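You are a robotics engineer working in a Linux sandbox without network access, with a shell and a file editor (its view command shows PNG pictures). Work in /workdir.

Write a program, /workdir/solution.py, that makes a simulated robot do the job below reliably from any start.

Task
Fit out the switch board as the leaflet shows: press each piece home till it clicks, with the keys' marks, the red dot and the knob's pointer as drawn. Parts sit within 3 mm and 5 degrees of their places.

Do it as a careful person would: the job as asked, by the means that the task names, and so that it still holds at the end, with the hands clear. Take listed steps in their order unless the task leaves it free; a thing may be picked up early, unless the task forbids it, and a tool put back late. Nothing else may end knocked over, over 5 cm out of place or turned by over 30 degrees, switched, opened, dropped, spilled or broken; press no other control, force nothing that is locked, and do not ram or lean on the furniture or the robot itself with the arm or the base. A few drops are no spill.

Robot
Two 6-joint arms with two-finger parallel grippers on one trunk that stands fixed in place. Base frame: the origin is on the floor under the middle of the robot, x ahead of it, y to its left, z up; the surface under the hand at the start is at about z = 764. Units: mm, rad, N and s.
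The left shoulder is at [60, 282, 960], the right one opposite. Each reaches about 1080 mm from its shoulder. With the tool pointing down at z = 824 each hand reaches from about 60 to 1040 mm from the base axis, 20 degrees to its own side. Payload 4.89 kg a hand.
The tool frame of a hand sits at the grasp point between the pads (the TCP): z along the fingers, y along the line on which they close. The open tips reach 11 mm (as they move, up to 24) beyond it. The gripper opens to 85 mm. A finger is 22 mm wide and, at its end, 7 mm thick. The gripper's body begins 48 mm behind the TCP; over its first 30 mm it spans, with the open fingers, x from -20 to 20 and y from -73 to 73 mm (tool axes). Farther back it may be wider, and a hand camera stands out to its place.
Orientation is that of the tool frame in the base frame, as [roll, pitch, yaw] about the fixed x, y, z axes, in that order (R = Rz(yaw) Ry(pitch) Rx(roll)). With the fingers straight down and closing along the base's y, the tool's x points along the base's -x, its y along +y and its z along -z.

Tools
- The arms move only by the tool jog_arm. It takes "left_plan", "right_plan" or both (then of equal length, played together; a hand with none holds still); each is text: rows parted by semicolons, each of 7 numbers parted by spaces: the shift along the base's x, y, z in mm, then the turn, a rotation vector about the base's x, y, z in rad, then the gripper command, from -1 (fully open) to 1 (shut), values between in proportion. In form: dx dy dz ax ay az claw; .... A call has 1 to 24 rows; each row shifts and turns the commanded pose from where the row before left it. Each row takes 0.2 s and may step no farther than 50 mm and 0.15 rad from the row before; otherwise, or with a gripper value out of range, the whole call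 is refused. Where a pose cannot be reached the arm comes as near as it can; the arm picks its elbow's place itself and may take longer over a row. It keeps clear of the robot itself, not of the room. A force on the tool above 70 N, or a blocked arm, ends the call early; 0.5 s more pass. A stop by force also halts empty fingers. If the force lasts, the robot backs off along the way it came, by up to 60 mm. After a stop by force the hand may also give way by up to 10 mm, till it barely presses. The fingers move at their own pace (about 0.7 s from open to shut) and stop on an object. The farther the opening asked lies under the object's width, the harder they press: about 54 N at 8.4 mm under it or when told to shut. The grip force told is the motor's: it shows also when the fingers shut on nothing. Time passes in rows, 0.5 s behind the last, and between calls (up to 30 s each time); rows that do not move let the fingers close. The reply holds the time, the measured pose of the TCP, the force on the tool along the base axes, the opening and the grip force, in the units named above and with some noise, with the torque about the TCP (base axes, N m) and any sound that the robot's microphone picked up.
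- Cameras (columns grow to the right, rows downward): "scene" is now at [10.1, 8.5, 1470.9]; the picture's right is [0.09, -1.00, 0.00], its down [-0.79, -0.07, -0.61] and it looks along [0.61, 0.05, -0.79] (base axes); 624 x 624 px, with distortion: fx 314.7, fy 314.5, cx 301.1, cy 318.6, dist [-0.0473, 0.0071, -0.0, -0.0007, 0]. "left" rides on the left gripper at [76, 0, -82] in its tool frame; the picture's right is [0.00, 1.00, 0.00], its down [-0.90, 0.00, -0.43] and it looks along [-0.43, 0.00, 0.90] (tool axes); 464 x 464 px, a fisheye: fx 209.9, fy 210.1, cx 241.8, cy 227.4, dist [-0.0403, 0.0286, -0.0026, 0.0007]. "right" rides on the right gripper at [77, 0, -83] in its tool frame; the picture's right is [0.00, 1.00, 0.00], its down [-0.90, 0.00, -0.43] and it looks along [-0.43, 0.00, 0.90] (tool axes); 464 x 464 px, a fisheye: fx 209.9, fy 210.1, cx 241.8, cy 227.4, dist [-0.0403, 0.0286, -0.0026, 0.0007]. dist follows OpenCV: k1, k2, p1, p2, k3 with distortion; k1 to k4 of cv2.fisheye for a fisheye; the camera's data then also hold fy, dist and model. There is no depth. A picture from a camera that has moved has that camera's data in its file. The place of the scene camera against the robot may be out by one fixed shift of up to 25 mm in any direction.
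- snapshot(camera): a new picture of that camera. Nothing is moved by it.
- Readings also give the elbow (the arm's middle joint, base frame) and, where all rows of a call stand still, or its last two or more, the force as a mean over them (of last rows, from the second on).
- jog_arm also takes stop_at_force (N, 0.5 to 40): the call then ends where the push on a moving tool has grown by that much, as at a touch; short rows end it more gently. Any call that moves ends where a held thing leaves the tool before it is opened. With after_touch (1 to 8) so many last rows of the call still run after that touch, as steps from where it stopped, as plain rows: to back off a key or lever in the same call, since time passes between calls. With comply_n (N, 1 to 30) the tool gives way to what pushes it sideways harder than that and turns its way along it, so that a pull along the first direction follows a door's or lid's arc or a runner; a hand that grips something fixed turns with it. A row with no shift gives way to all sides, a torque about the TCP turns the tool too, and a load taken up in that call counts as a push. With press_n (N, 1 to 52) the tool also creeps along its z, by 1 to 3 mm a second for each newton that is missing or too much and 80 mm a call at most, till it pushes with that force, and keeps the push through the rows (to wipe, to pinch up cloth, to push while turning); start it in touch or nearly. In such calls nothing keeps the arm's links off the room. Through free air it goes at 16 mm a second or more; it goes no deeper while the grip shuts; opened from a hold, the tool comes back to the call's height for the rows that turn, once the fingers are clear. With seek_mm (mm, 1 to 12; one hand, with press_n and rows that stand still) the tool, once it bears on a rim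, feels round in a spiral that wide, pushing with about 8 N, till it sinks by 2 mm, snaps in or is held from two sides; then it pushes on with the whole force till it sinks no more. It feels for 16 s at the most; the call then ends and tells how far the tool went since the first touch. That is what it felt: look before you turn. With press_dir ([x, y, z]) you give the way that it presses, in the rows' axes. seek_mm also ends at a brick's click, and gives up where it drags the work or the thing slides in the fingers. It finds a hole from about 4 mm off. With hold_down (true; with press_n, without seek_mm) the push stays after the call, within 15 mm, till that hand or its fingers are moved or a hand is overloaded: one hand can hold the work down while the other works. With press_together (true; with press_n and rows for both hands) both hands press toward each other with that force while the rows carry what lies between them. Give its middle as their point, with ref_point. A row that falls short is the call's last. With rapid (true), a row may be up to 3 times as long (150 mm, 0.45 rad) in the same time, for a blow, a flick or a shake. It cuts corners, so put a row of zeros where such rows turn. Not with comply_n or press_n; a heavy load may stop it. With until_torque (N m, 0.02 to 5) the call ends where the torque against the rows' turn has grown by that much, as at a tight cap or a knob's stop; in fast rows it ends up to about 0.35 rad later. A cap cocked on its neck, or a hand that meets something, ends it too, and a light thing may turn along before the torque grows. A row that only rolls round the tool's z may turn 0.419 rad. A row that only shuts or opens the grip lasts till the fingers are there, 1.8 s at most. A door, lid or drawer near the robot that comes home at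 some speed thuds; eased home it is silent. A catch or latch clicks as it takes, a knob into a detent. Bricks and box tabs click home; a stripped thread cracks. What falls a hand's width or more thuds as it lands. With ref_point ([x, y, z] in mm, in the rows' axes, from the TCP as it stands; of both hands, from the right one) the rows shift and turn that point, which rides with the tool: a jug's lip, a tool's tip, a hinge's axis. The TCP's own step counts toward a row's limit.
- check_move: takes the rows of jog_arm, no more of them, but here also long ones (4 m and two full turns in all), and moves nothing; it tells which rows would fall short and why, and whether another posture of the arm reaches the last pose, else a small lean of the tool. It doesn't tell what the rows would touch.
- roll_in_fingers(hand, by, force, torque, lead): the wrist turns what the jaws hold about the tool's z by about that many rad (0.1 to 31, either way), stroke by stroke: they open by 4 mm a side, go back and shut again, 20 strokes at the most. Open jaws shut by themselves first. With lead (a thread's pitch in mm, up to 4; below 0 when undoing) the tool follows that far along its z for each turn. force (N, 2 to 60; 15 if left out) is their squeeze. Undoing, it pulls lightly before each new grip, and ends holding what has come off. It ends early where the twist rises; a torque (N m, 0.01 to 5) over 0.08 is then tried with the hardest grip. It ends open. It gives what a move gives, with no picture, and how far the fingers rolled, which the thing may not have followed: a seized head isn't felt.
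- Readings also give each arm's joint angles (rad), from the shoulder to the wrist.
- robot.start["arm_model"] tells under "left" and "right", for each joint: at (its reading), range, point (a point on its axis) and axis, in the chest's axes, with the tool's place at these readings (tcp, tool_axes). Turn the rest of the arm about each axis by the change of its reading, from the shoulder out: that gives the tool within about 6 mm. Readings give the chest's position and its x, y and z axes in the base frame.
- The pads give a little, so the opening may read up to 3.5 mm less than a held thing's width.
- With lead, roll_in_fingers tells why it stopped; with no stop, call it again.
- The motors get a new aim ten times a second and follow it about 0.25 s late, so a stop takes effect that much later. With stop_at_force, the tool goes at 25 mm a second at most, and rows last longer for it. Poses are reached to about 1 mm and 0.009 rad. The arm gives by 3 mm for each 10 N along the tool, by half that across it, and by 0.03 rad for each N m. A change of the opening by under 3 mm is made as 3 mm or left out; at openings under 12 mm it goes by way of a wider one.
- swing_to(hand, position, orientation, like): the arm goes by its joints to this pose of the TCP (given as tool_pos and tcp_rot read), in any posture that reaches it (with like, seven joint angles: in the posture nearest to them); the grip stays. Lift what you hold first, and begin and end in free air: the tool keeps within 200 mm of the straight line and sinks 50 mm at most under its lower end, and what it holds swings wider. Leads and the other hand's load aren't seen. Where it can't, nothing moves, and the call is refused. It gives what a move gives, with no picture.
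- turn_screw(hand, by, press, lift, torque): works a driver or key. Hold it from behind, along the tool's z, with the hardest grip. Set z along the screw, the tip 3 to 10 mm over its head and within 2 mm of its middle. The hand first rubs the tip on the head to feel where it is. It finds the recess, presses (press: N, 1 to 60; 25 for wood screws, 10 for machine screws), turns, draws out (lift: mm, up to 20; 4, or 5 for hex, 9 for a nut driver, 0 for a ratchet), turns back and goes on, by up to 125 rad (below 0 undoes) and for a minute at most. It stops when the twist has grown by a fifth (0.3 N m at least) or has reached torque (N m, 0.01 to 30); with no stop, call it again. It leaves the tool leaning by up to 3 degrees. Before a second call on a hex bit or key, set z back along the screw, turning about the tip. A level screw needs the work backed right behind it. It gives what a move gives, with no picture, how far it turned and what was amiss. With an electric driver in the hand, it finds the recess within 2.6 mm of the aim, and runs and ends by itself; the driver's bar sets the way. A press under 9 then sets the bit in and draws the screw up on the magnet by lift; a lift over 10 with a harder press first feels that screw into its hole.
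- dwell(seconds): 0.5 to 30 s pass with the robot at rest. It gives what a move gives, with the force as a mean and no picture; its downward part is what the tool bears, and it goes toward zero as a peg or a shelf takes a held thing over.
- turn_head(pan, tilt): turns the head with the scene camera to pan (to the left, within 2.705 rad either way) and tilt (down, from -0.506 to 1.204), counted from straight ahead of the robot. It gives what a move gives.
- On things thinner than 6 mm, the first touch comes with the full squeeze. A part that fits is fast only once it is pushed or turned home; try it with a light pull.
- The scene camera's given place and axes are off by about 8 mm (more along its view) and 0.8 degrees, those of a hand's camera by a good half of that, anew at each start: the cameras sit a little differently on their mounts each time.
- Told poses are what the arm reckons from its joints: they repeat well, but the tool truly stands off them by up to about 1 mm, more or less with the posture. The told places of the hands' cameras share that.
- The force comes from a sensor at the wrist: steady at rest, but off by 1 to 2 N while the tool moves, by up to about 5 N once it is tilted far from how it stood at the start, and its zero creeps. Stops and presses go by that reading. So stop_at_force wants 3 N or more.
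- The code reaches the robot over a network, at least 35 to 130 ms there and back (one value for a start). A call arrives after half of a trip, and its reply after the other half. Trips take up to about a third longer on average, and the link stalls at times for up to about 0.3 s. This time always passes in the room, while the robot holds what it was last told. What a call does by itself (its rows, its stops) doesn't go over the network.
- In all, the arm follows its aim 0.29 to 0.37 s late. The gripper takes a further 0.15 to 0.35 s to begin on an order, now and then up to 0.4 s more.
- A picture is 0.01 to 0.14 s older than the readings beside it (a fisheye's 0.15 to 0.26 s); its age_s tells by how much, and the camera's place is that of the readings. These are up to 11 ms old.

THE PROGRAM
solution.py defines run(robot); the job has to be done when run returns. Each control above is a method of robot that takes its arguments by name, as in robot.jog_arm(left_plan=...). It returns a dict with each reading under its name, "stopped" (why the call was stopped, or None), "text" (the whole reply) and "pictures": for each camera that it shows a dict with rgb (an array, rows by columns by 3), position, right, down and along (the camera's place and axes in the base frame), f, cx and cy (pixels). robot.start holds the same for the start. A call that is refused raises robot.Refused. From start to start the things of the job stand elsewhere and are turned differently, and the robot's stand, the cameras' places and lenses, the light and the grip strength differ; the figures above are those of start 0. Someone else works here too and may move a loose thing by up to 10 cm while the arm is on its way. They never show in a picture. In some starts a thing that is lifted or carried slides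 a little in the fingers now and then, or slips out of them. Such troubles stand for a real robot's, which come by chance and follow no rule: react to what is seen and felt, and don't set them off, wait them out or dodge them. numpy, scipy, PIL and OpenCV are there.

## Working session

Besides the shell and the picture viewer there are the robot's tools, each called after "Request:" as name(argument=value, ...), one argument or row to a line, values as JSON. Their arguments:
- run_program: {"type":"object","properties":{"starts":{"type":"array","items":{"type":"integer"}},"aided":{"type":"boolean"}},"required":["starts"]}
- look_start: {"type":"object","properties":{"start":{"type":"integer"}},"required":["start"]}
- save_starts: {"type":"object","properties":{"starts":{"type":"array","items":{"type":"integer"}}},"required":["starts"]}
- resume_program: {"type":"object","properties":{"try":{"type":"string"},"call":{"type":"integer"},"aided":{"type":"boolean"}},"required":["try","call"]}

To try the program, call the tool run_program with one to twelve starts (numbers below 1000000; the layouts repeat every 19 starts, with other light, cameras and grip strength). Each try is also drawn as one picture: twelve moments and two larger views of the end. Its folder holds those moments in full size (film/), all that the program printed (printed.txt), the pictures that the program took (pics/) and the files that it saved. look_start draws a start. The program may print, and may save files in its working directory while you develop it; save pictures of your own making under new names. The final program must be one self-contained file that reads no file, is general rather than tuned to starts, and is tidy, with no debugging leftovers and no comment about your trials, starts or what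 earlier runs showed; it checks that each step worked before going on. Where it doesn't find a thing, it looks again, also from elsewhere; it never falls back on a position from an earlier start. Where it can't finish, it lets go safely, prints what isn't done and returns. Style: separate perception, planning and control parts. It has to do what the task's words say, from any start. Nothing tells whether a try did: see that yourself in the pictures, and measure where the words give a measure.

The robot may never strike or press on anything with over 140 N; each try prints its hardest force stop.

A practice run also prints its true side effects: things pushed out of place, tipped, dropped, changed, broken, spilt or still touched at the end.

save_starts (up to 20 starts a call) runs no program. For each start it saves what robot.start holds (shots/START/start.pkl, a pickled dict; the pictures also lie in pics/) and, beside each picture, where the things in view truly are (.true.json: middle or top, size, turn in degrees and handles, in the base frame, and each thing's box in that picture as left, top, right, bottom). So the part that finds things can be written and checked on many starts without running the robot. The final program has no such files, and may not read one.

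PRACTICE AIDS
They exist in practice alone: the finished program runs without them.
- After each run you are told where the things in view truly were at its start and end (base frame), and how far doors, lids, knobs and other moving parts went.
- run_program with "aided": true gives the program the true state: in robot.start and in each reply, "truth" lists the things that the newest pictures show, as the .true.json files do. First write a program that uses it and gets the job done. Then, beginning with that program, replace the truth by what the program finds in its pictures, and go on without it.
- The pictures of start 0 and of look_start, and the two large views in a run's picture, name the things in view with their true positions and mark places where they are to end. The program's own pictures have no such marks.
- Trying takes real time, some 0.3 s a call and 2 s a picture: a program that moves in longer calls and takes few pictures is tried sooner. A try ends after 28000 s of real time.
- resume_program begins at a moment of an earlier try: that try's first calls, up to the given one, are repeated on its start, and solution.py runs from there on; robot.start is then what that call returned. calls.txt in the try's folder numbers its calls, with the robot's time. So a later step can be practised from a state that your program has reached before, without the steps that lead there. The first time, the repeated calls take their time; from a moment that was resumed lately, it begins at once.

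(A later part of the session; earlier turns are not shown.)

```bash
cd /workdir; cat src/a_geometry.py src/b_shapes.py
```

```text
"""Fit out the switch board as its leaflet shows.

The file has five parts: geometry, the shapes of the things, perception,
planning and control.  Lengths are in mm, angles in rad, forces in N.  A pose
is a 4 x 4 matrix in the robot's base frame unless its name says otherwise.
"""
import itertools
from dataclasses import dataclass
from functools import cached_property, lru_cache

import cv2
import numpy as np
from scipy import ndimage
from scipy.optimize import least_squares
from scipy.spatial import ConvexHull
from scipy.spatial.transform import Rotation

# =============================================================================
# Geometry
# =============================================================================

X, Y, Z = np.eye(3)


def unit(v):
    v = np.asarray(v, float)
    return v / np.maximum(np.linalg.norm(v, axis=-1, keepdims=True), 1e-12)


def turn(vector):
    """The rotation matrix of a rotation vector."""
    return cv2.Rodrigues(np.asarray(vector, float))[0]


def turn_vector(matrix):
    return Rotation.from_matrix(matrix).as_rotvec()


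def pose(rotation=None, position=(0, 0, 0)):
    out = np.eye(4)
    if rotation is not None:
        out[:3, :3] = rotation
    out[:3, 3] = position
    return out


def inverse(p):
    return pose(p[:3, :3].T, -p[:3, :3].T @ p[:3, 3])


def apply(p, points):
    return np.asarray(points, float) @ p[:3, :3].T + p[:3, 3]


def shifted(p, shift):
    return pose(p[:3, :3], p[:3, 3] + shift)


def nudged(p, step):
    """A pose shifted by step[:3] and turned about its own origin by step[3:]."""
    return pose(turn(step[3:]) @ p[:3, :3], p[:3, 3] + step[:3])


def offset_between(a, b):
    """The step that nudges pose a onto pose b."""
    return np.r_[b[:3, 3] - a[:3, 3], turn_vector(b[:3, :3] @ a[:3, :3].T)]


def distance_between(a, b):
    """How far two poses lie apart, and the angle between them."""
    step = offset_between(a, b)
    return np.linalg.norm(step[:3]), np.linalg.norm(step[3:])


def frame(y, z):
    """The rotation with a given z axis and its y axis as near as can be to a given one."""
    x = unit(np.cross(y, z))
    return np.c_[x, np.cross(unit(z), x), unit(z)]


def wrap(angle):
    return (angle + np.pi) % (2 * np.pi) - np.pi


def angle_between(a, b):
    return float(np.arccos(np.clip(unit(a) @ unit(b), -1, 1)))


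def levelling(direction, onto=Z):
    """The shortest rotation that brings a direction onto another."""
    axis = np.cross(unit(direction), onto)
    if np.linalg.norm(axis) < 1e-6:
        axis = np.cross(onto, X if abs(onto[0]) < 0.9 else Y)
    return turn(unit(axis) * angle_between(direction, onto))


def triangle_points(a, b, c, spacing):
    """Evenly spread points on a triangle."""
    area = np.linalg.norm(np.cross(b - a, c - a)) / 2
    count = max(1, int(round(area / spacing ** 2)))
    k = np.arange(count)
    s, t = np.sqrt((k + 0.5) / count), (k * 0.618034 + 0.5) % 1
    return a + s[:, None] * ((b - a) * (1 - t[:, None]) + (c - a) * t[:, None]), area / count


class Solid:
    """The convex hull of some points, rounded off by a radius, in one colour."""

    def __init__(self, points, colour, radius=0.0):
        self.points = np.asarray(points, float)
        self.colour, self.radius = colour, radius
        self.hull = ConvexHull(self.points)
        self.planes = np.unique(self.hull.equations.round(5) + 0.0, axis=0)
        self.planes[:, 3] -= radius
        self.rim = None

    def edge_samples(self, spacing):
        """Rows of point, direction and the normals of the two faces that meet there."""
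        hull, rows = self.hull, []
        for a, neighbours in enumerate(hull.neighbors):
            for corner, b in enumerate(neighbours):
                na, nb = hull.equations[a, :3], hull.equations[b, :3]
                if a < b and na @ nb < 0.99995:
                    p, q = self.points[np.delete(hull.simplices[a], corner)]
                    length = np.linalg.norm(q - p)
                    count = max(1, int(round(length / spacing))) if length > 0.5 else 0
                    rows += [[p + (k + 0.5) / count * (q - p), (q - p) / length, na, nb] for k in range(count)]
        return np.array(rows)

    def surface_samples(self, spacing):
        """Points on the faces, their normals and the area that each stands for."""
        points, normals, areas = [], [], []
        for simplex, plane in zip(self.hull.simplices, self.hull.equations):
            spread, area = triangle_points(*self.points[simplex], spacing)
            points.append(spread + self.radius * plane[:3])
            normals.append(np.tile(plane[:3], (len(spread), 1)))
            areas.append(np.full(len(spread), area))
        return np.vstack(points), np.vstack(normals), np.concatenate(areas)


def box(xs, ys, zs, colour, radius=0.0):
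    """A box; each extent is a (low, high) pair or a width about zero."""
    spans = [(-s / 2, s / 2) if np.isscalar(s) else s for s in (xs, ys, zs)]
    spans = [(low + radius, high - radius) for low, high in spans]
    return Solid(list(itertools.product(*spans)), colour, radius)


def lathe(profile, colour, centre=(0, 0), sides=20):
    """A convex round body about z, from (radius, z) pairs."""
    angles = np.arange(sides) * 2 * np.pi / sides
    grow = 2 / (1 + np.cos(np.pi / sides))
    return Solid([(centre[0] + grow * r * np.cos(a), centre[1] + grow * r * np.sin(a), z)
                  for r, z in profile for a in angles], colour)


def moved(solid, p):
    return Solid(apply(p, solid.points), solid.colour, solid.radius)


class Shape:
    """A rigid union of solids, with samples of its edges and its surface."""

    def __init__(self, solids, spacing=2.0):
        self.solids, self.spacing = solids, spacing
        self.planes = np.vstack([s.planes for s in solids]).astype(np.float32)
        self.first_plane = np.cumsum([0] + [len(s.planes) for s in solids[:-1]])
        self.colours = np.array([s.colour for s in solids])
        corners = np.vstack([s.points + s.radius * d for s in solids for d in np.r_[np.eye(3), -np.eye(3)]])
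        self.corners = corners[ConvexHull(corners).vertices]
        self.centre = (corners.min(0) + corners.max(0)) / 2
        self.reach = np.linalg.norm(corners - self.centre, axis=1).max()

    @cached_property
    def edges(self):
        """Edge samples, the solid that each belongs to and its rounding."""
        edges = [s.edge_samples(self.spacing) for s in self.solids]
        owner = np.concatenate([np.full(len(e), i) for i, e in enumerate(edges)])
        return np.vstack(edges), owner, np.array([s.radius for s in self.solids])[owner]

    @cached_property
    def surface(self):
        """Points on the outer surface, their normals, areas and solids."""
        faces = [s.surface_samples(self.spacing) for s in self.solids]
        owner = np.concatenate([np.full(len(f[0]), i) for i, f in enumerate(faces)])
        points, normals, areas = (np.concatenate([f[k] for f in faces]) for k in range(3))
        outer = self.depth_inside(points + 0.03 * normals) < 0
        return points[outer], normals[outer], areas[outer], owner[outer]

    @cached_property
    def skin(self):
        """Points on the faces and the edges."""
        samples, _, radius = self.edges
        return np.vstack([self.surface[0], samples[:, 0] + radius[:, None] * unit(samples[:, 2] + samples[:, 3])])

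    def depth_inside(self, points):
        """How deep points lie in the shape; negative outside."""
        outside = points @ self.planes[:, :3].T + self.planes[:, 3]
        return -np.maximum.reduceat(outside, self.first_plane, axis=1).min(axis=1)

    def crossings(self, points, eye, margin):
        """Where the line from each point (0) to the eye (1) enters and leaves each solid."""
        normals = self.planes[:, :3].T
        start = points.astype(np.float32) @ normals + (self.planes[:, 3] - np.float32(margin))
        slope = (eye - points).astype(np.float32) @ normals
        slope[np.abs(slope) < 1e-6] = 1e-6
        at = -start / slope
        return (np.maximum.reduceat(np.where(slope < 0, at, -9), self.first_plane, axis=1),
                np.minimum.reduceat(np.where(slope > 0, at, 1), self.first_plane, axis=1))

    def hides(self, points, eye, owner=None, margin=-0.15):
        """Whether the shape stands between each point and the eye."""
        enter, leave = self.crossings(points, eye, margin)
        hit = np.maximum(enter, 0) < leave
        if owner is not None:
            hit[np.arange(len(points)), owner] = False
        return hit.any(axis=1)

    def colour_along(self, points, eye):
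        """The colour that the eye sees toward each point, or -1 where it looks past the shape."""
        enter, leave = self.crossings(points, eye, 0.0)
        nearness = np.where(enter < leave, leave, -np.inf)
        return np.where(np.isfinite(nearness.max(1)), self.colours[nearness.argmax(1)], -1)

    def visible_edges(self, eye):
        """Edge samples seen from an eye: points, outward normals across the line of sight, outline flags."""
        samples, owner, radius = self.edges
        points, along, na, nb = samples.transpose(1, 0, 2)
        sight = unit(eye - points)
        facing_a, facing_b = (na * sight).sum(1), (nb * sight).sum(1)
        outline = (facing_a > 0) != (facing_b > 0)
        crease = (np.minimum(facing_a, facing_b) > 0.25) & ((na * nb).sum(1) < 0.5) & (radius < 1.6)
        index = np.flatnonzero((outline | crease) & (np.abs((along * sight).sum(1)) < 0.93))
        middle = unit(na + nb)[index]
        out = unit(np.cross(along[index], sight[index]))
        out *= np.where((out * middle).sum(1) < 0, -1, 1)[:, None]
        points = points[index] + radius[index, None] * np.where(outline[index, None], out, middle)
        seen = ~self.hides(points, eye, owner[index])
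        return points[seen], along[index][seen], out[seen], outline[index][seen]

    def visible_surface(self, eye):
        """Surface samples seen from an eye: points, colours and the area that each shows."""
        points, normals, areas, owner = self.surface
        facing = (normals * unit(eye - points)).sum(1)
        index = np.flatnonzero(facing > 0.05)
        index = index[~self.hides(points[index], eye, owner[index])]
        return points[index], self.colours[owner[index]], (areas * facing)[index]


# =============================================================================
# The things of the job
# =============================================================================

(WHITE, DARK, BLUE, CREAM, RED, CHROME, GREY, BRASS, GREEN, MINT,
 WOOD, WALNUT, CLOTH, PLATE, PIT) = range(15)

# How each colour looks from deep shade to glare, and how much its two hue values scatter.
PALETTE = {
    WHITE: (0.016, 0.022, [(56, 52, 45), (80, 76, 68), (141, 140, 131), (186, 187, 180), (280, 280, 277)]),
    DARK: (0.045, 0.05, [(4, 2, 1), (10, 6, 4), (21, 17, 14), (39, 39, 38), (100, 99, 97)]),
    BLUE: (0.13, 0.11, [(10, 16, 27), (26, 41, 68), (50, 82, 131), (93, 112, 145), (122, 140, 173)]),
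    CREAM: (0.016, 0.025, [(53, 44, 30), (80, 68, 49), (154, 146, 123), (184, 176, 149),
                           (218, 210, 188), (290, 285, 270)]),
    RED: (0.2, 0.06, [(54, 11, 4), (112, 26, 21), (138, 38, 33), (146, 63, 60), (190, 113, 110)]),
    CHROME: (0.08, 0.09, [(33, 20, 7), (75, 58, 43), (105, 99, 92), (181, 173, 169)]),
    GREY: (0.018, 0.02, [(44, 40, 34), (65, 63, 57), (101, 103, 100), (125, 129, 127), (180, 184, 183)]),
    BRASS: (0.06, 0.18, [(46, 31, 6), (72, 58, 25), (144, 123, 65), (178, 162, 88)]),
    GREEN: (0.14, 0.055, [(17, 34, 13), (33, 73, 36), (51, 118, 65), (72, 150, 87)]),
    MINT: (0.05, 0.03, [(50, 68, 43), (81, 125, 84), (106, 160, 112), (144, 198, 151)]),
    WOOD: (0.022, 0.035, [(50, 36, 22), (69, 53, 36), (101, 77, 53), (140, 111, 81)]),
    WALNUT: (0.04, 0.06, [(30, 17, 6), (48, 31, 18), (73, 52, 37), (114, 89, 72)]),
    CLOTH: (0.015, 0.02, [(90, 78, 76), (136, 124, 122), (180, 167, 166), (220, 206, 206)]),
    PLATE: (0.014, 0.02, [(115, 108, 88), (171, 164, 139), (226, 217, 192)]),
    PIT: (0.025, 0.045, [(30, 27, 18), (64, 60, 46), (144, 136, 114)])}
MIDDLE_TONES = {WOOD: (110, 84, 59), WALNUT: (84, 61, 46), CLOTH: (171, 158, 156), PLATE: (184, 178, 150)}

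# The board's frame lies in the middle of its cover plate: x toward the keys'
# row, y to the left.  Heights of the surfaces around it, in that frame:
TABLE_LEVEL, WOOD_LEVEL, TRAY_LEVEL = -48.0, -40.0, -34.0
TABLE_HEIGHT = 764.0


def wedge(section, width, colour):
    """A prism along y with a given (x, z) section."""
    return Solid([(x, y, z) for x, z in section for y in (-width / 2, width / 2)], colour)


def disc(radius, level, colour, centre):
    return lathe([(radius, level), (radius, level + 0.05)], colour, centre, 12)


def rocker_switch(colour, mark):
    return [box(38, 19, (-16, 0), DARK, 0.8), box(44, 24, (0, 11), colour, 0.8),
            wedge([(-17, 11), (-17, 12.2), (0, 13.2), (0, 11)], 17, colour),
            wedge([(17, 11), (16.6, 17.8), (0, 13.2), (0, 11)], 17, colour), mark]


@dataclass(eq=False)
class Kind:
    """A sort of part.  Its frame sits on its seating face, turned as the leaflet shows it."""
    name: str
    shape: Shape
    symmetry: int            # how many turns about z look alike; 0 if all do
    depth: float = 16.0      # how far it goes from first touching its seat
    round: bool = False
    marks: int = 0           # how many of its solids, from the last, are marks on a face


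KEY = Kind("piano switch", Shape(rocker_switch(WHITE, box((-14.2, -9.2), 11, (12.7, 12.75), RED))), 1, marks=1)
BELL = Kind("bell push", Shape(rocker_switch(BLUE, disc(5, 13, WHITE, (-9, 0)))), 1, marks=1)
FUSE = Kind("china fuse", Shape([
    box(36, 16, (-16, 0), CREAM, 0.8), box(44, 22, (0, 5), CREAM, 0.8), box(33, 13, (3, 21), CREAM, 2.5),
    box((18, 18.2), 8, (-13, -4), BRASS), box((-18.2, -18), 8, (-13, -4), BRASS)]), 2, marks=2)
PILOT = Kind("pilot lamp", Shape([
    lathe([(7.8, -16), (9, -13), (9, 0)], DARK), lathe([(12.5, 0), (12.5, 3)], CHROME),
    lathe([(10.7, 3), (10.7, 11), (9.1, 16), (5.1, 19.2), (1, 20)], RED)]), 0, round=True)
REGULATOR = Kind("fan regulator", Shape([
    box(40, 40, (-16, 0), DARK, 0.5), box(46, 46, (0, 11), GREY, 0.5),
    box(5, 8, (11, 22), BRASS), disc(2.3, 11, RED, (17.8, 0))]), 1, marks=1)
SOCKET = Kind("two-pin socket", Shape([
    box(36, 40, (-16, 0), DARK, 0.5), box(46, 46, (0, 17), WHITE, 0.5),
    disc(2.8, 17, DARK, (0, 9.5)), disc(2.8, 17, DARK, (0, -9.5))]), 2, marks=2)
KNOB = Kind("fan knob", Shape([
    lathe([(13, 0), (12.3, 17.6)], DARK), box((1.1, 11.9), 3.2, (17.9, 17.95), WHITE)]), 1, 11.0, round=True, marks=1)
NIGHT = Kind("night lamp", Shape([
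    box(24, 34, (0, 18), GREEN, 2), lathe([(7, 18), (11.3, 23), (13.3, 30), (11.3, 38), (6.5, 44)], MINT),
    *[lathe([(1, -15), (2.4, -12), (2.4, 0)], BRASS, (0, y), 10) for y in (-9.5, 9.5)]]), 2, 15.0)
KINDS = (KEY, BELL, PILOT, FUSE, SOCKET, REGULATOR, KNOB, NIGHT)


@dataclass(eq=False)
class Seat:
    """A place on the board, with the length and width of its opening."""
    kind: Kind
    position: tuple
    opening: tuple = None
    carrier: Kind = None


# In the order of the leaflet's steps.
SEATS = [Seat(KEY, (36, y, 0), (38.7, 19.7)) for y in (80, 40, 0, -40)] + [
    Seat(BELL, (36, -80, 0), (38.7, 19.7)),
    Seat(PILOT, (-36, 48, 0), (18.6, 18.6)), Seat(FUSE, (-36, 88, 0), (36.7, 16.7)),
    Seat(SOCKET, (-36, -76, 0), (36.7, 40.7)), Seat(REGULATOR, (-36, -6, 0), (40.7, 40.7)),
    Seat(KNOB, (-36, -6, 11), carrier=REGULATOR), Seat(NIGHT, (-36, -76, 17), carrier=SOCKET)]


def opening_of(seat):
    (x, y, _), (length, width) = seat.position, seat.opening
    if seat.kind.symmetry == 0:
        return lathe([(length / 2, 0), (length / 2, 0.05)], PIT, (x, y))
    return box((x - length / 2, x + length / 2), (y - width / 2, y + width / 2), (0, 0.05), PIT)


COVER = Shape([box(146, 226, (-0.05, 0), PLATE)] + [opening_of(s) for s in SEATS if s.opening], 4.0)

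# What the parts stand on and between, from the lowest to the highest.
FURNITURE = [box(330, 700, (TABLE_LEVEL, WOOD_LEVEL), WOOD),
             box((-127, 110), (160, 320), (WOOD_LEVEL, TRAY_LEVEL), WALNUT),
             box((-54, 16), (-320, -170), (WOOD_LEVEL, TRAY_LEVEL), WALNUT),
             box((60, 100), (-275, -215), (WOOD_LEVEL, -24), WALNUT),
             *[box(sorted((58 * i, 90 * i)), sorted((88 * j, 131 * j)), (WOOD_LEVEL, -28), WALNUT)
               for i in (-1, 1) for j in (-1, 1)],
             box(156, 236, (WOOD_LEVEL, -0.1), WALNUT)]

FIXTURE, BOX = Shape(FURNITURE), Shape(FURNITURE[-1:])
TABLE_TOP = box((-380, 180), 760, (TABLE_LEVEL - 20, TABLE_LEVEL), CLOTH)
LEAFLET = wedge([(185, TABLE_LEVEL), (320, 220), (400, 220), (400, TABLE_LEVEL)], 660, WHITE)
SURROUNDINGS = Shape([box(2000, 2000, (-200, TABLE_LEVEL), CLOTH), LEAFLET, *FURNITURE])
# Beside the parts board lie tools and cloths, which the hands had better keep away from.
SIDELINES = Shape([box(700, ys, (TABLE_LEVEL, 25), CLOTH) for ys in ((-900, -400), (400, 900))])

CAMERA_IN_TOOL = np.array([76.0, 0.0, -82.0])


def finger_reach(gap):
    """How far the finger tips stand beyond the tool's point at an opening."""
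    return np.sqrt(57.5 ** 2 - (gap / 2 - 5.6) ** 2) - 33.3


@lru_cache(maxsize=None)
def hand_shape(gap):
    """The gripper in its tool frame, at an opening in whole mm."""
    half, tip = gap / 2, finger_reach(gap)
    elbow = -87 + 14 * (1 - gap / 85)
    sections = [(11, [(half, tip), (half + 7, tip), (half + 12, tip - 8), (half + 14, tip - 38), (half, tip - 38)]),
                (14, [(half + 1, tip - 38), (half + 15, tip - 36), (half + 31, tip - 46), (half + 31, tip - 56),
                      (half + 2, tip - 50)]),
                (19.5, [(7, -76), (17, -83), (half + 14, tip - 47), (half + 8, tip - 38), (half + 1, tip - 43)]),
                (14, [(half + 19, tip - 51), (half + 32, tip - 51), (69, elbow - 5), (38, elbow - 5)])]
    solids = [Solid([(x, side * y, z) for y, z in section for x in (-width, width)], DARK)
              for width, section in sections for side in (-1, 1)]
    palm = Solid([(i * x, j * y, z) for x, y, z in ((20, 28, -48), (22, 40, -72), (32, 40, -97))
                  for i in (-1, 1) for j in (-1, 1)], DARK)
    return Shape(solids + [palm], 4.0)


WRIST = Shape([lathe([(42, -280), (42, -95)], DARK, sides=10), box((30, 94), 48, (-116, -78), DARK),
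               box((-58, -30), 60, (-122, -78), DARK)], 12.0)


@lru_cache(maxsize=None)
def hand_points(gap):
    """Points all over the gripper, its camera and the wrist, at an opening in whole mm."""
    gripper = hand_shape(gap)
    near = gripper.skin[:, 2] > finger_reach(gap) - 25
    return np.vstack([gripper.skin[near], gripper.skin[~near][::4], gripper.corners, WRIST.skin]).astype(np.float32)


def whole(gap):
    return int(round(np.clip(gap, 0, 85)))
```

```bash
cd /workdir; cat src/c_perception.py
```

```text
# =============================================================================
# Perception
# =============================================================================

class View:
    """A picture with its camera, and the grippers that may stand in it as (shape, pose) pairs, its own first."""

    def __init__(self, picture, mount=None, hands=()):
        axes = np.c_[picture["right"], picture["down"], picture["along"]]
        self.told = pose(Rotation.from_matrix(axes).as_matrix(), picture["position"])
        self.pose = self.told if mount is None else self.told @ mount
        self.focal = np.array([picture["f"], picture.get("fy", picture["f"])])
        self.middle = np.array([picture["cx"], picture["cy"]])
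        self.distortion = np.r_[picture.get("dist", []), np.zeros(5)]
        self.fisheye = picture.get("model") == "fisheye"
        self.image = np.asarray(picture["rgb"], np.float32) / 255
        self.hands = list(hands)
        self.evidence = None

    @property
    def eye(self):
        return self.pose[:3, 3]

    def project(self, points, camera=None):
        camera = self.pose if camera is None else camera
        local = (points - camera[:3, 3]) @ camera[:3, :3]
        flat, depth, k = local[..., :2], local[..., 2:], self.distortion
        if self.fisheye:
            radius = np.sqrt(flat[..., :1] ** 2 + flat[..., 1:] ** 2) + 1e-9
            angle = np.minimum(np.arctan2(radius, depth), 1.5)
            a2 = angle * angle
            flat = flat * (angle * (1 + a2 * (k[0] + a2 * (k[1] + a2 * (k[2] + a2 * k[3])))) / radius)
        else:
            flat = np.clip(flat / np.maximum(depth, 1e-3), -2, 2)
            r2 = (flat * flat).sum(-1, keepdims=True)
            skew = k[[3, 2]]
            flat = flat * (1 + r2 * (k[0] + r2 * (k[1] + r2 * k[4])) + 2 * (flat @ skew)[..., None]) + r2 * skew
        return flat * self.focal + self.middle

    @cached_property
    def field(self):
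        """The pixels that the lens covers."""
        rows, columns = self.image.shape[:2]
        inside = np.zeros((rows, columns), np.uint8)
        inside[4:-4, 4:-4] = 1
        if self.fisheye:
            v, u = np.mgrid[:rows, :columns]
            lit = ndimage.binary_fill_holes(cv2.blur(self.image.max(2), (5, 5)) > 0.05)
            near = np.hypot(u - self.middle[0], v - self.middle[1]) < 0.44 * columns
            inside &= cv2.erode((lit | near).astype(np.uint8), np.ones((11, 11), np.uint8))
        return inside

    @cached_property
    def covered(self):
        """The pixels on or next to a gripper."""
        covered = np.zeros_like(self.field)
        for shape, tool in self.hands:
            for solid in shape.solids:
                if ((apply(tool, solid.points) - self.eye) @ self.pose[:3, 2]).min() > 0:
                    self.paint(covered, solid, tool, 1)
        if self.hands:
            covered[int(self.middle[1] + 0.62 * self.focal[1]):] = 1
        return cv2.dilate(covered, np.ones((9, 9), np.uint8))

    @cached_property
    def clear(self):
        return self.field * (1 - self.covered)

    def paint(self, canvas, solid, where, value):
        """Fill in the outline of a solid."""
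        if solid.rim is None:
            corners = solid.points[solid.hull.vertices]
            t = np.linspace(0, 1, 9)[:, None, None, None]
            solid.rim = (corners[:, None] * t + corners[None] * (1 - t)).reshape(-1, 3)
        outline = cv2.convexHull(np.int32(self.project(apply(where, solid.rim)) * 8))
        cv2.fillConvexPoly(canvas, outline, value, shift=3)

    def sample(self, image, pixels, mode=cv2.INTER_LINEAR):
        pixels = np.asarray(pixels, np.float32)
        count = pixels.size // 2
        padded = np.zeros((-(-max(count, 1) // 1024) * 1024, 2), np.float32)
        padded[:count] = pixels.reshape(-1, 2)
        values = cv2.remap(image, padded.reshape(-1, 1024, 2), None, mode)
        return values.reshape(-1, *image.shape[2:])[:count].reshape(pixels.shape[:-1] + image.shape[2:])

    def shows(self, points, others=(), held=False):
        """Which points are in plain sight; others are (shape, pose) pairs that may hide them."""
        seen = self.sample(self.field if held else self.clear, self.project(points), cv2.INTER_NEAREST) > 0
        if len(points) == 0:
            return seen
        if held:
            others = [*others, *self.hands]
        middle = points.mean(0)
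        spread, sight = np.linalg.norm(points - middle, axis=1).max(), unit(self.eye - middle)
        for shape, where in others:
            aside = apply(where, shape.centre) - middle
            if np.linalg.norm(aside - sight * max(aside @ sight, 0)) < spread + shape.reach:
                local = inverse(where)
                seen &= ~shape.hides(apply(local, points), apply(local, self.eye), margin=0.7)
        return seen


# ----- colours ---------------------------------------------------------------

def tone_and_hue(rgb):
    red, green, blue = np.moveaxis(np.log(np.minimum(rgb, 1) + np.float32(0.04)), -1, 0)
    return (red + green + blue) / 3, red - green, blue - green


def colour_chances(image, gain):
    """For each colour of the palette, how well it explains each pixel."""
    tone, warmth, blueness = tone_and_hue(image)
    tones = np.linspace(-3.3, 0.1, 86)
    index = np.rint((tone - tones[0]) / (tones[1] - tones[0])).astype(np.intp)
    grain = (0.003 / np.exp(tones)) ** 2
    chances = np.empty((len(PALETTE), *tone.shape), np.float32)
    for colour, (scatter_w, scatter_b, shades) in PALETTE.items():
        shades = ndimage.zoom(np.array(shades) / 255, (4, 1), order=1)
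        known, known_w, known_b = tone_and_hue(shades * gain)
        beyond = np.maximum(np.maximum(known[0] - tones, tones - known[-1]), 0)
        spread_w, spread_b = np.sqrt(scatter_w ** 2 + grain), np.sqrt(scatter_b ** 2 + grain)
        peak = np.exp(-(beyond / 0.25) ** 2) / (spread_w * spread_b * (known[-1] - known[0] + 0.5))
        table = np.float32([np.interp(tones, known, known_w), np.interp(tones, known, known_b),
                            spread_w, spread_b, peak])[:, index]
        misfit = ((warmth - table[0]) / table[2]) ** 2 + ((blueness - table[1]) / table[3]) ** 2
        chances[colour] = table[4] / (1 + misfit / 6) ** 4
    return chances


def weigh_colours(view, board):
    """Note in a view how much better each part's colour explains each pixel than the bare table does."""
    labels = np.full(view.image.shape[:2], CLOTH, np.uint8)
    near = np.zeros_like(labels)
    view.paint(near, TABLE_TOP, board, 1)
    for solid in FURNITURE + COVER.solids:
        view.paint(labels, solid, board, int(solid.colour))
    gains, weights = [], []
    for colour, middle in MIDDLE_TONES.items():
        pixels = view.image[(labels == colour) & (near * view.clear > 0)][::7]
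        if len(pixels) > 20:
            median = np.median(pixels, axis=0)
            gains.append(np.log((median + 1e-3) * 255 / middle))
            weights.append(min(len(pixels), 500) * (1 if median.max() < 0.95 else 0.01))
    gain = np.exp(np.average(gains, axis=0, weights=weights)) if gains else np.ones(3)
    chances = colour_chances(cv2.GaussianBlur(view.image, (0, 0), 0.6), gain)
    ground = chances[DARK] * view.covered
    for colour in range(WOOD, len(PALETTE)):
        possible = (labels == colour) | ((labels == WALNUT) & (colour == WOOD))
        ground = np.maximum(ground, chances[colour] * cv2.dilate(possible.astype(np.uint8), np.ones((7, 7), np.uint8)))
    chances = chances[:WOOD] + 1.5
    rivals = 0.3 * np.maximum(np.log(chances / chances.max(0)), -5)
    view.evidence = np.clip(np.minimum(np.log(chances / (ground + 3)), 2) + rivals, -2, 2).astype(np.float16) * view.field


# ----- edges -----------------------------------------------------------------

@dataclass
class Marks:
    """Points of a shape, each with the line in a picture on which it was found."""
    points: np.ndarray
    pixels: np.ndarray
    normals: np.ndarray
    weights: np.ndarray


def expected_edges(view, shape, where, others, held):
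    """Visible edge samples: points, their outward directions, outline flags, pixels and pixel normals."""
    points, along, out, outline = shape.visible_edges(apply(inverse(where), view.eye))
    seen = view.shows(apply(where, points), others, held)
    points, along, out, outline = points[seen], along[seen], out[seen], outline[seen]
    pixels, ahead, beside = view.project(apply(where, [points, points + 0.5 * along, points + 0.5 * out]))
    normals = unit((ahead - pixels)[:, ::-1] * (-1, 1))
    normals *= np.where(((beside - pixels) * normals).sum(1) < 0, -1, 1)[:, None]
    return points, out, outline, pixels, normals


def sharp_marks(view, shape, where, radius, others=(), held=False):
    """Find each edge as a peak of the picture's gradient within a radius of pixels."""
    points, _, outline, pixels, normals = expected_edges(view, shape, where, others, held)
    steps = np.arange(-np.ceil(2 * radius) - 2, np.ceil(2 * radius) + 2.5) / 2
    along = np.array([-0.8, 0, 0.8])[:, None, None, None] * (normals[:, None, ::-1] * (-1, 1))
    profile = view.sample(view.image, pixels[:, None] + steps[:, None] * normals[:, None] + along,
                          cv2.INTER_CUBIC).mean(0)
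    slope = np.linalg.norm(profile[:, 2:] - profile[:, :-2], axis=2)
    peak = (slope[:, 1:-1] >= slope[:, :-2]) & (slope[:, 1:-1] >= slope[:, 2:])
    merit = peak * np.sqrt(slope[:, 1:-1]) * np.exp(-(steps[2:-2] / radius) ** 2)
    best, rows = merit.argmax(1), np.arange(len(points))
    before, top, after = (slope[rows, best + k] for k in range(3))
    offset = steps[best + 2] + 0.25 * (before - after) / np.minimum(before - 2 * top + after, -1e-9)
    found = merit.max(1) > 0
    weights = found * np.clip((top - 0.025) / 0.08, 0, 1) * np.where(outline, 1.0, 0.5)
    return Marks(points, pixels + np.where(found, offset, 0)[:, None] * normals, normals, weights)


def colour_marks(view, shape, where, radius, others=(), held=False):
    """Find each edge between two colours as the place where one gives way to the other."""
    points, out, _, pixels, normals = expected_edges(view, shape, where, others, held)
    eye = apply(inverse(where), view.eye)
    inner, outer = (shape.colour_along(points + 0.7 * side * out, eye) for side in (-1, 1))
    use = (inner != outer) & (inner >= 0) & (inner != CHROME)
    points, pixels, normals, inner, outer = points[use], pixels[use], normals[use], inner[use], outer[use]
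    steps = np.arange(-np.ceil(radius) - 1.5, np.ceil(radius) + 2)
    spots = np.rint(pixels[:, None] + steps[:, None] * normals[:, None]).astype(int)
    u, v = np.clip(spots, 0, np.array(view.image.shape[1::-1]) - 1).transpose(2, 0, 1)
    behind = np.where(outer[:, None] < 0, 0, view.evidence[outer[:, None], v, u])
    gain = np.cumsum(np.clip(view.evidence[inner[:, None], v, u] - behind, -1.5, 1.5), axis=1)
    places = steps[:-1] + 0.5
    merit = gain[:, :-1] - 1.5 * (places / radius) ** 2
    chance = np.exp(merit - merit.max(1, keepdims=True))
    chance /= chance.sum(1, keepdims=True)
    offset = chance @ places
    top = gain[np.arange(len(points)), merit.argmax(1)]
    stepped = np.clip(np.minimum(top - np.minimum(gain.min(1), 0), top - gain[:, -1] + 1) / 2.5, 0.15, 1)
    weights = stepped / (1 + 0.5 * (chance @ places ** 2 - offset ** 2))
    return Marks(points, pixels + offset[:, None] * normals, normals, weights)


def linearise(view, marks, where):
    """How far marks lie from their lines, and how that changes as the pose is nudged."""
    points = apply(where, marks.points)
    pixels = view.project(points + np.r_[[(0, 0, 0)], 0.1 * np.eye(3)][:, None])
    gaps = ((pixels - marks.pixels) * marks.normals).sum(2)
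    slope = (gaps[1:] - gaps[0]).T / 0.1
    return gaps[0], np.c_[slope, np.cross(points - where[:3, 3], slope)]


def stiffness(shift, rotation, axes=np.eye(3)):
    """The information matrix of a pose that is known to within given spreads along given axes."""
    both = np.kron(np.eye(2), axes)
    return both @ np.diag(1 / np.r_[np.ones(3) * shift, np.ones(3) * rotation] ** 2) @ both.T


COARSE = ((colour_marks, 9), (colour_marks, 7), (colour_marks, 5), (colour_marks, 4), (colour_marks, 3))
FINE = ((sharp_marks, 2.2), (sharp_marks, 1.6), (sharp_marks, 1.2))
WIDE = ((sharp_marks, 7), (sharp_marks, 4.5), (sharp_marks, 3)) + FINE


def fit_pose(shape, start, views, stages, others=(), prior=None, held=False):
    """Move a shape till its edges lie on those in the views; a prior is a pose and its stiffness."""
    where, damping = start, stiffness(6.0, 0.3)
    for finder, radius in stages:
        marks = [finder(view, shape, where, radius, others, held) for view in views]
        lines = [linearise(view, m, where) for view, m in zip(views, marks)]
        gaps, slopes = (np.concatenate([line[k] for line in lines]) for k in range(2))
        weights = np.concatenate([m.weights for m in marks]) / max(1.0, radius / 2.5) ** 2
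        hold, pull = damping, np.zeros(6)
        if prior is not None:
            hold, pull = hold + prior[1], prior[1] @ offset_between(where, prior[0])
        step = np.zeros(6)
        for width in (0.9, 0.6, 0.45, 0.35, 0.35):
            trust = weights / (1 + ((gaps + slopes @ step) / (width * radius)) ** 2) ** 2
            step = np.linalg.solve(slopes.T @ (trust[:, None] * slopes) + hold, pull - slopes.T @ (trust * gaps))
        where = nudged(where, step)
    return where


def edge_support(shape, where, views, others=(), held=False):
    """The share of a shape's visible edges that the views bear out, and how many there are."""
    found, count = 0.0, 0
    for view in views:
        marks = sharp_marks(view, shape, where, 1.5, others, held)
        gaps = linearise(view, marks, where)[0]
        found += (np.minimum(2 * marks.weights, 1) * np.exp(-(gaps / 0.8) ** 2)).sum()
        count += len(gaps)
    return found / max(count, 1), count


# ----- the board -------------------------------------------------------------

def level_grid(where, xs, ys, level):
    """Points of a level plane, in rows along x and columns along y."""
    x, y = np.meshgrid(xs, ys, indexing="ij")
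    return apply(where, np.dstack([x, y, np.full(x.shape, level)]))


def spot_board(view, middle, reach, yaws):
    """The pose at which the cover plate's pattern best matches a view, and how well it does."""
    cell = 2.0
    flat = level_grid(np.eye(4), np.arange(-78, 79, cell), np.arange(-118, 119, cell), 0.02)
    pattern = COVER.colour_along(flat.reshape(-1, 3), 1e5 * Z) == PLATE
    pattern = cv2.blur(pattern.reshape(flat.shape[:2]).astype(np.float32), (2, 2), anchor=(0, 0))
    xs, ys = np.arange(-reach - 78, reach + 79, cell), np.arange(-reach - 118, reach + 119, cell)
    best = (None, -1.0)
    for yaw in yaws:
        around = pose(turn(yaw * Z), middle)
        seen = view.sample(view.image[..., 1], view.project(level_grid(around, xs, ys, 0)))
        match = cv2.matchTemplate(seen, pattern, cv2.TM_CCOEFF_NORMED)
        i, j = np.unravel_index(match.argmax(), match.shape)
        if match[i, j] > best[1]:
            best = (around @ pose(None, (i * cell - reach, j * cell - reach, 0)), float(match[i, j]))
    return best


def yaw_of(p):
    return float(np.arctan2(p[1, 0], p[0, 0]))


def calibrate(views, board):
    """From views of the bare plate: the camera's offset on its mount, the board's pose, the misfit in pixels."""
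    sightings = []
    for view in views:
        where, match = spot_board(view, board[:3, 3], 40, yaw_of(board) + np.radians([-2, 0, 2]))
        where = fit_pose(COVER, where, [view], WIDE)
        support, count = edge_support(COVER, where, [view])
        if support > 0.5 and count > 120:
            sightings.append((view, sharp_marks(view, COVER, where, 1.2)))
    if len(sightings) < 3:
        return None

    def unpack(x):
        return nudged(np.eye(4), x[:6]), nudged(board, np.r_[x[6:9], 0, 0, x[9]])

    def gaps(x):
        mount, where = unpack(x)
        return np.concatenate([((view.project(apply(where, m.points), view.told @ mount) - m.pixels)
                                * m.normals).sum(1)[m.weights > 0.4] for view, m in sightings])

    def misfit(x):
        return np.r_[gaps(x), x[:3] / 3, x[3:6] / 0.008, 2 * x[8]]

    x = least_squares(misfit, np.zeros(10), x_scale="jac").x
    x = least_squares(misfit, x, x_scale="jac", loss="soft_l1", f_scale=0.5).x
    return (*unpack(x), float(np.median(np.abs(gaps(x)))))


def track_board(view, board, others):
    """The board's pose as one view shows it; the box has a little play between its corner blocks."""
    prior = (board, stiffness((1.0, 1.0, 0.05), (0.0005, 0.0005, 0.004)))
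    where = fit_pose(COVER, board, [view], WIDE[2:], others, prior)
    support, count = edge_support(COVER, where, [view], others)
    return where if support > 0.4 and count > 60 and distance_between(where, board)[0] < 4 else board
```

```bash
cd /workdir; cat src/c_search.py
```

```text
# ----- the parts -------------------------------------------------------------

@dataclass(eq=False)
class Sighting:
    """A part as the pictures show it."""
    kind: Kind
    where: np.ndarray
    explained: float = 0.0     # colour evidence, summed over the area that the part shows
    fill: float = 0.0          # the same for each unit of that area, -2 to 2
    support: float = 0.0       # the share of its edges that were found
    leak: float = 0.0          # the share of its outline beyond which its colour goes on
    marked: float = 0.0        # above 0 where its marks show as they should, below where they are missing

    @property
    def centre(self):
        return apply(self.where, self.kind.shape.centre)

    @property
    def merit(self):
        return self.explained * (0.3 + self.support) * (1 - self.leak) * (1 + 0.6 * self.marked)

    @property
    def credible(self):
        return self.fill > 0.5 and self.support > 0.33 and self.leak < 0.2

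    @property
    def body(self):
        return self.kind.shape, self.where


def evidence_at(view, colours, points):
    u, v = np.clip(np.rint(view.project(points)).astype(int), 0, np.array(view.image.shape[1::-1]) - 1).T
    return view.evidence[colours, v, u].astype(float)


@lru_cache(maxsize=None)
def mark_samples(kind):
    """Points on a part's marks and on the face around them, their normal, and the step in colour between the two."""
    points, normals, _, owner = kind.shape.surface
    samples = []
    for index in range(len(kind.shape.solids) - kind.marks, len(kind.shape.solids)):
        mark = kind.shape.solids[index]
        normal = np.eye(3)[np.ptp(mark.points, axis=0).argmin()]
        normal = normal * np.sign(normal @ (mark.points.mean(0) - kind.shape.centre))
        facing = normals @ normal > 0.9
        on = points[facing & (owner == index)]
        on = 0.75 * on + 0.25 * on.mean(0)
        apart = np.linalg.norm(points[:, None] - on, axis=2).min(1)
        around = facing & (owner != index) & (apart > 2.5) & (apart < 5.5)
        shades = [PALETTE[colour][2] for colour in (mark.colour, kind.shape.colours[owner[around][0]])]
        step = np.subtract(*(tone_and_hue(np.array(s[len(s) // 2]) / 255) for s in shades)) * (1, 2, 2)
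        samples.append((on, points[around], normal, step * (1, 2, 2) / (step @ step)))
    return samples


def mark_contrast(kind, where, views, others, held):
    """How clearly a part's marks stand out where they should: 0.5 at best, below 0 where they are missing."""
    total, weight = 0.0, 0.25
    for view, (on, around, normal, step) in itertools.product(views, mark_samples(kind)):
        on, around = apply(where, on), apply(where, around)
        facing = unit(view.eye - on[0]) @ where[:3, :3] @ normal
        if facing > 0.25:
            hiding = [*others, (kind.shape, shifted(where, -0.9 * where[:3, :3] @ normal))]
            on, around = (p[view.shows(p, hiding, held)] for p in (on, around))
            if len(on) > 3 and len(around) > 5:
                inner, outer = (np.array(tone_and_hue(view.sample(view.image, view.project(p)))) for p in (on, around))
                total += facing * np.clip((inner.mean(1) - np.median(outer, axis=1)) @ step - 0.2, -0.25, 0.5)
                weight += facing
    return total / weight


def appraise(kind, where, views, others=(), held=False):
    """How well a part at a pose agrees with the views."""
    total, area, leaks = 0.0, 1e-6, [[]]
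    for view in views:
        eye = apply(inverse(where), view.eye)
        points, colours, areas = kind.shape.visible_surface(eye)
        seen = view.shows(apply(where, points), others, held)
        total += areas[seen] @ evidence_at(view, colours[seen], apply(where, points[seen]))
        area += areas[seen].sum()
        points, _, out, _ = kind.shape.visible_edges(eye)
        inner, beyond = kind.shape.colour_along(points - out, eye), points + 3 * out
        rim = (inner >= 0) & (kind.shape.colour_along(beyond, eye) < 0) & view.shows(apply(where, beyond), others, held)
        leaks.append(evidence_at(view, inner[rim], apply(where, beyond[rim])) > 0.5)
    leaks = np.concatenate(leaks)
    return Sighting(kind, where, total / len(views), total / area,
                    edge_support(kind.shape, where, views, others, held)[0], leaks.sum() / max(len(leaks), 1),
                    mark_contrast(kind, where, views, others, held))


def spiral_directions(count):
    k = np.arange(count) + 0.5
    z, angle = 1 - 2 * k / count, k * np.pi * (3 - np.sqrt(5))
    return np.c_[np.sqrt(1 - z * z) * np.cos(angle), np.sqrt(1 - z * z) * np.sin(angle), z]


SIGHT_LINES = spiral_directions(160)


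@lru_cache(maxsize=None)
def templates(kind, count=80):
    """For each line of sight: points spread over what a part shows, their colours, the area of each."""
    rows = []
    for line in SIGHT_LINES:
        points, colours, areas = kind.shape.visible_surface(kind.shape.centre + 200 * line)
        order = np.argsort(colours + np.random.default_rng(0).random(len(colours)))
        chosen = order[np.searchsorted(np.cumsum(areas[order]), (np.arange(count) + 0.5) * areas.sum() / count)]
        rows.append((points[chosen] - kind.shape.centre, colours[chosen], areas.sum() / count))
    return [np.array(column) for column in zip(*rows)]


def template_scores(kind, rotations, centres, shifts, views):
    """The colour evidence for a part turned by each rotation about each centre and moved by each shift."""
    points, colours, areas = templates(kind)
    scores = np.zeros((len(rotations), len(shifts)), np.float32)
    middle = centres.mean(0)
    for view in views:
        rows, columns = view.image.shape[:2]
        line = (np.einsum("nij,ni->nj", rotations, view.eye - centres) @ SIGHT_LINES.T).argmax(1)
        pixels = np.rint(view.project(points[line] @ rotations.transpose(0, 2, 1) + centres[:, None])).astype(np.int32)
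        moves = np.rint(view.project(middle + shifts) - view.project(middle)).astype(np.int32)
        index = ((colours[line] * rows + pixels[..., 1]) * columns + pixels[..., 0]).astype(np.int32)
        evidence = (view.evidence * view.clear).astype(np.float32).ravel()
        for k, (du, dv) in enumerate(moves):
            scores[:, k] += evidence.take(index + (dv * columns + du), mode="clip").sum(1) * areas[line]
    return scores / len(views)


@lru_cache(maxsize=None)
def resting_turns(kind, tilted):
    """The ways in which a part can lie on a level top, or else lean on an edge."""
    downs = [-Z, Z, X] + ([] if kind.round else [Y]) + ([-Y, -X] if kind.symmetry == 1 else [])
    leans = [np.eye(3)] + [turn(0.4 * turn(k * np.pi / 3 * Z) @ X) for k in range(6 * tilted)]
    turns = []
    for down in downs:
        repeats = (kind.symmetry or 18) if down[2] else 1
        turns += [lean @ turn(yaw * Z) @ levelling(down, -Z) for lean in leans
                  for yaw in np.arange(18 // repeats) * np.pi / 9]
    return np.array(turns)


def levels_under(board, spot, radius):
    """The heights of the tops that lie within a radius of a spot."""
    local = apply(inverse(board), spot)[:2]
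    levels = set()
    for solid in [TABLE_TOP] + FURNITURE:
        low, high = solid.points.min(0), solid.points.max(0)
        inside = np.minimum(local - low[:2], high[:2] - local).min()
        if inside > radius:
            levels = {level for level in levels if level >= WOOD_LEVEL and high[2] < -1}
        if inside > -radius:
            levels.add(high[2])
    return board[2, 3] + np.array(sorted(levels or {TABLE_LEVEL}))


def first_guesses(kind, spot, views, board, count=3):
    """The resting poses near a spot that best match the colours in the views, with their scores."""
    levels = levels_under(board, spot, 22)
    turns = resting_turns(kind, len(levels) > 1)
    heights = -(turns[:, 2] @ (kind.shape.corners - kind.shape.centre).T).min(1)
    steps = np.arange(-12, 13, 4.0)
    shifts = np.array(list(itertools.product(steps, steps, levels - levels[0])))
    centres = np.c_[np.tile(spot[:2], (len(turns), 1)), levels[0] + heights]
    scores = template_scores(kind, turns, centres, shifts, views)
    best, guesses = scores.max(1), []
    while len(guesses) < count and best.max() > 0:
        k = best.argmax()
        centre = centres[k] + shifts[scores[k].argmax()]
        guesses.append((best[k], pose(turns[k], centre - turns[k] @ kind.shape.centre)))
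        best[(turns[:, 2] @ turns[k, 2] > 0.8) & (turns[:, :, 2] @ turns[k, :, 2] > 0.7)] = 0
    return guesses


def look_alikes(kind, where):
    """Poses in which a part has nearly the same outline."""
    if kind is KNOB:
        turns = [flip @ turn(k * np.pi / 12 * Z) for flip in (np.eye(3), turn(np.pi * X)) for k in range(24)]
    elif kind in (REGULATOR, SOCKET):
        turns = [turn(k * np.pi / 2 * Z) for k in range(1, 4 // kind.symmetry)]
    else:
        turns = [turn(np.pi * Z)] if kind.symmetry == 1 else [turn(np.pi * X)] if kind is FUSE else []
    return [where @ pose(t, kind.shape.centre - t @ kind.shape.centre) for t in turns]


def pin_down(kind, start, views, others, stages=COARSE + FINE, spread=None, held=False):
    """The sighting that is reached from a rough pose; a spread is the stiffness that ties it to that pose."""
    prior = None if spread is None else (start, spread)
    return appraise(kind, fit_pose(kind.shape, start, views, stages, others, prior, held), views, others, held)


def settle_turn(sighting, views, others, spread=None, held=False, doubt=0.0):
    """Choose between the poses that differ only in small marks; a rival has to win by a share called doubt."""
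    kind = sighting.kind
    rivals = look_alikes(kind, sighting.where)
    if kind is KNOB:
        rivals = [max(side, key=lambda where: mark_contrast(kind, where, views, others, held))
                  for side in (rivals[:24], rivals[24:])]
    rivals = [pin_down(kind, where, views, others, WIDE[2:], spread, held) for where in rivals]
    best = max(rivals, key=lambda s: s.merit, default=sighting)
    return best if best.merit > sighting.merit + doubt * abs(sighting.merit) else sighting


def levelled(sighting):
    """Take out a lean that is too small to be real."""
    rotation = sighting.where[:3, :3]
    axis = rotation[:, np.abs(rotation[2]).argmax()]
    axis = axis * np.sign(axis[2])
    if angle_between(axis, Z) < 0.05:
        rotation = levelling(axis) @ rotation
        sighting.where = pose(rotation, sighting.centre - rotation @ sighting.kind.shape.centre)
    return sighting


def overlaps(sighting, bodies):
    """Whether a sighting claims much of the room that other things take up."""
    points = apply(sighting.where, sighting.kind.shape.surface[0][::8])
    return any((shape.depth_inside(apply(inverse(where), points)) > 1.5).mean() > 0.12 for shape, where in bodies)


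def views_of(spot, views, screens, count=3):
    """The nearest views that show the space around a spot, one from each place."""
    probes = spot + np.array(list(itertools.product((-14, 0, 14), (-14, 0, 14), (0, 10))))
    rated = [(view.shows(probes, screens).mean(), view) for view in views]
    rated = sorted((r for r in rated if r[0] > 0.6), key=lambda r: np.linalg.norm(r[1].eye - spot) / r[0] ** 2)
    chosen = []
    for _, view in rated:
        if len(chosen) < count and all(angle_between(view.eye - spot, c.eye - spot) > 0.2 for c in chosen):
            chosen.append(view)
    return chosen


def likely_spots(views, board, xs, ys, screens):
    """Places on the table at which all views show the colours of some part, the likeliest first."""
    cell = 4.0
    grid = level_grid(np.eye(4), np.arange(xs[0], xs[1], cell), np.arange(ys[0], ys[1], cell), TABLE_LEVEL)
    for solid in (FURNITURE[0], FURNITURE[-1]):
        low, high = solid.points.min(0), solid.points.max(0)
        grid[((grid[..., :2] > low[:2]) & (grid[..., :2] < high[:2])).all(2), 2] = high[2]
    points = apply(board, grid + (0, 0, 12)).reshape(-1, 3)
    total, weight = np.zeros(len(points)), np.full(len(points), 1e-3)
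    for view in views:
        strongest = np.delete(view.evidence, (CHROME, BRASS), axis=0).max(0).astype(np.float32)
        nearness = view.shows(points, screens[:1]) * (200 / np.linalg.norm(points - view.eye, axis=1)) ** 4
        total += nearness * view.sample(np.clip(strongest, 0, 1), view.project(points))
        weight += nearness
    share = ndimage.gaussian_filter((total / weight).reshape(grid.shape[:2]), 7 / cell)
    peaks = np.flatnonzero((share == ndimage.maximum_filter(share, 5)) & (share > 0.4))
    return points[peaks[np.argsort(-share.ravel()[peaks])]]


def find_parts(views, board, xs, ys, kinds, known=()):
    """Sightings of parts of the given kinds in a region of the board's frame, beside those known."""
    screens, found = [(BOX, board)] + [s.body for s in known], []
    others = [(FIXTURE, board)] + screens[1:]
    for spot in likely_spots(views, board, xs, ys, screens):
        if any(s.kind.shape.depth_inside(apply(inverse(s.where), [spot]))[0] > -4 for s in [*known, *found]):
            continue
        near = views_of(spot, views, screens)
        if len(near) < 2:
            continue
        guesses = sorted(((score, kind, where) for kind in kinds
                          for score, where in first_guesses(kind, spot, near, board)), key=lambda g: -g[0])
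        around = others + [s.body for s in found]
        trials = [pin_down(kind, where, near, around)
                  for score, kind, where in guesses[:4] if score > 0.6 * guesses[0][0]]
        if trials:
            best = settle_turn(max(trials, key=lambda s: s.merit), near, around)
            if best.credible:
                found.append(levelled(best))
    kept = []
    for sighting in sorted(found, key=lambda s: -s.merit):
        if not overlaps(sighting, [s.body for s in [*known, *kept]]):
            kept.append(sighting)
    return kept


def find_held(kind, expected, tool, views, others):
    """A part between the jaws: where it is expected, unless the views show that it has slid."""
    axes = tool[:3, :3]
    tight = stiffness((0.8, 0.5, 0.5), (0.008, 0.015, 0.008), axes)
    loose = stiffness((4.0, 1.0, 4.0), (0.04, 0.2, 0.04), axes)
    centre = apply(expected, kind.shape.centre)
    turns = np.array([turn(angle * axes[:, 1]) @ expected[:3, :3] for angle in np.arange(-0.6, 0.61, 0.1)])
    steps = np.arange(-12, 12.1, 1.5)
    shifts = np.array([x * axes[:, 0] + z * axes[:, 2] for x in steps for z in steps])
    scores = template_scores(kind, turns, np.tile(centre, (len(turns), 1)), shifts, views)
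    k, j = np.unravel_index(scores.argmax(), scores.shape)
    guess = pose(turns[k], centre + shifts[j] - turns[k] @ kind.shape.centre)
    steady = pin_down(kind, expected, views, others, FINE, tight, True)
    slid = max((pin_down(kind, start, views, others, COARSE[2:] + FINE, loose, True) for start in (expected, guess)),
               key=lambda s: s.merit)
    best = slid if slid.merit > steady.merit + 0.06 * abs(steady.merit) else steady
    return settle_turn(best, views, others, tight, True, doubt=0.03)


def still_there(sighting, view, others):
    """Whether a newer view shows a part where it was sighted, as far as it shows that place."""
    points = apply(sighting.where, sighting.kind.shape.surface[0][::10])
    if view.shows(points, others).mean() < 0.25:
        return True
    seen = pin_down(sighting.kind, sighting.where, [view], others, FINE, stiffness(0.5, 0.02))
    return seen.fill > 0.1 and seen.support > 0.3


def refine(sighting, views, others):
    """Bring a sighting into line with closer views."""
    better = pin_down(sighting.kind, sighting.where, views, others, FINE)
    sighting.where = levelled(settle_turn(better, views, others, doubt=0.02)).where


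def find_seated(kind, home, views, others):
    """The part that stands in a seat, home or not, if it is turned as it should be."""
    along = stiffness((0.5, 0.5, 3.0), 0.015)
    seen = max((pin_down(kind, shifted(home, height * Z), views, others, WIDE[2:], along) for height in (0, 3, 7)),
               key=lambda s: s.support)
    if seen.support < 0.35 or settle_turn(seen, views, others, along, doubt=0.05).marked > seen.marked + 0.2:
        return None
    return seen
```

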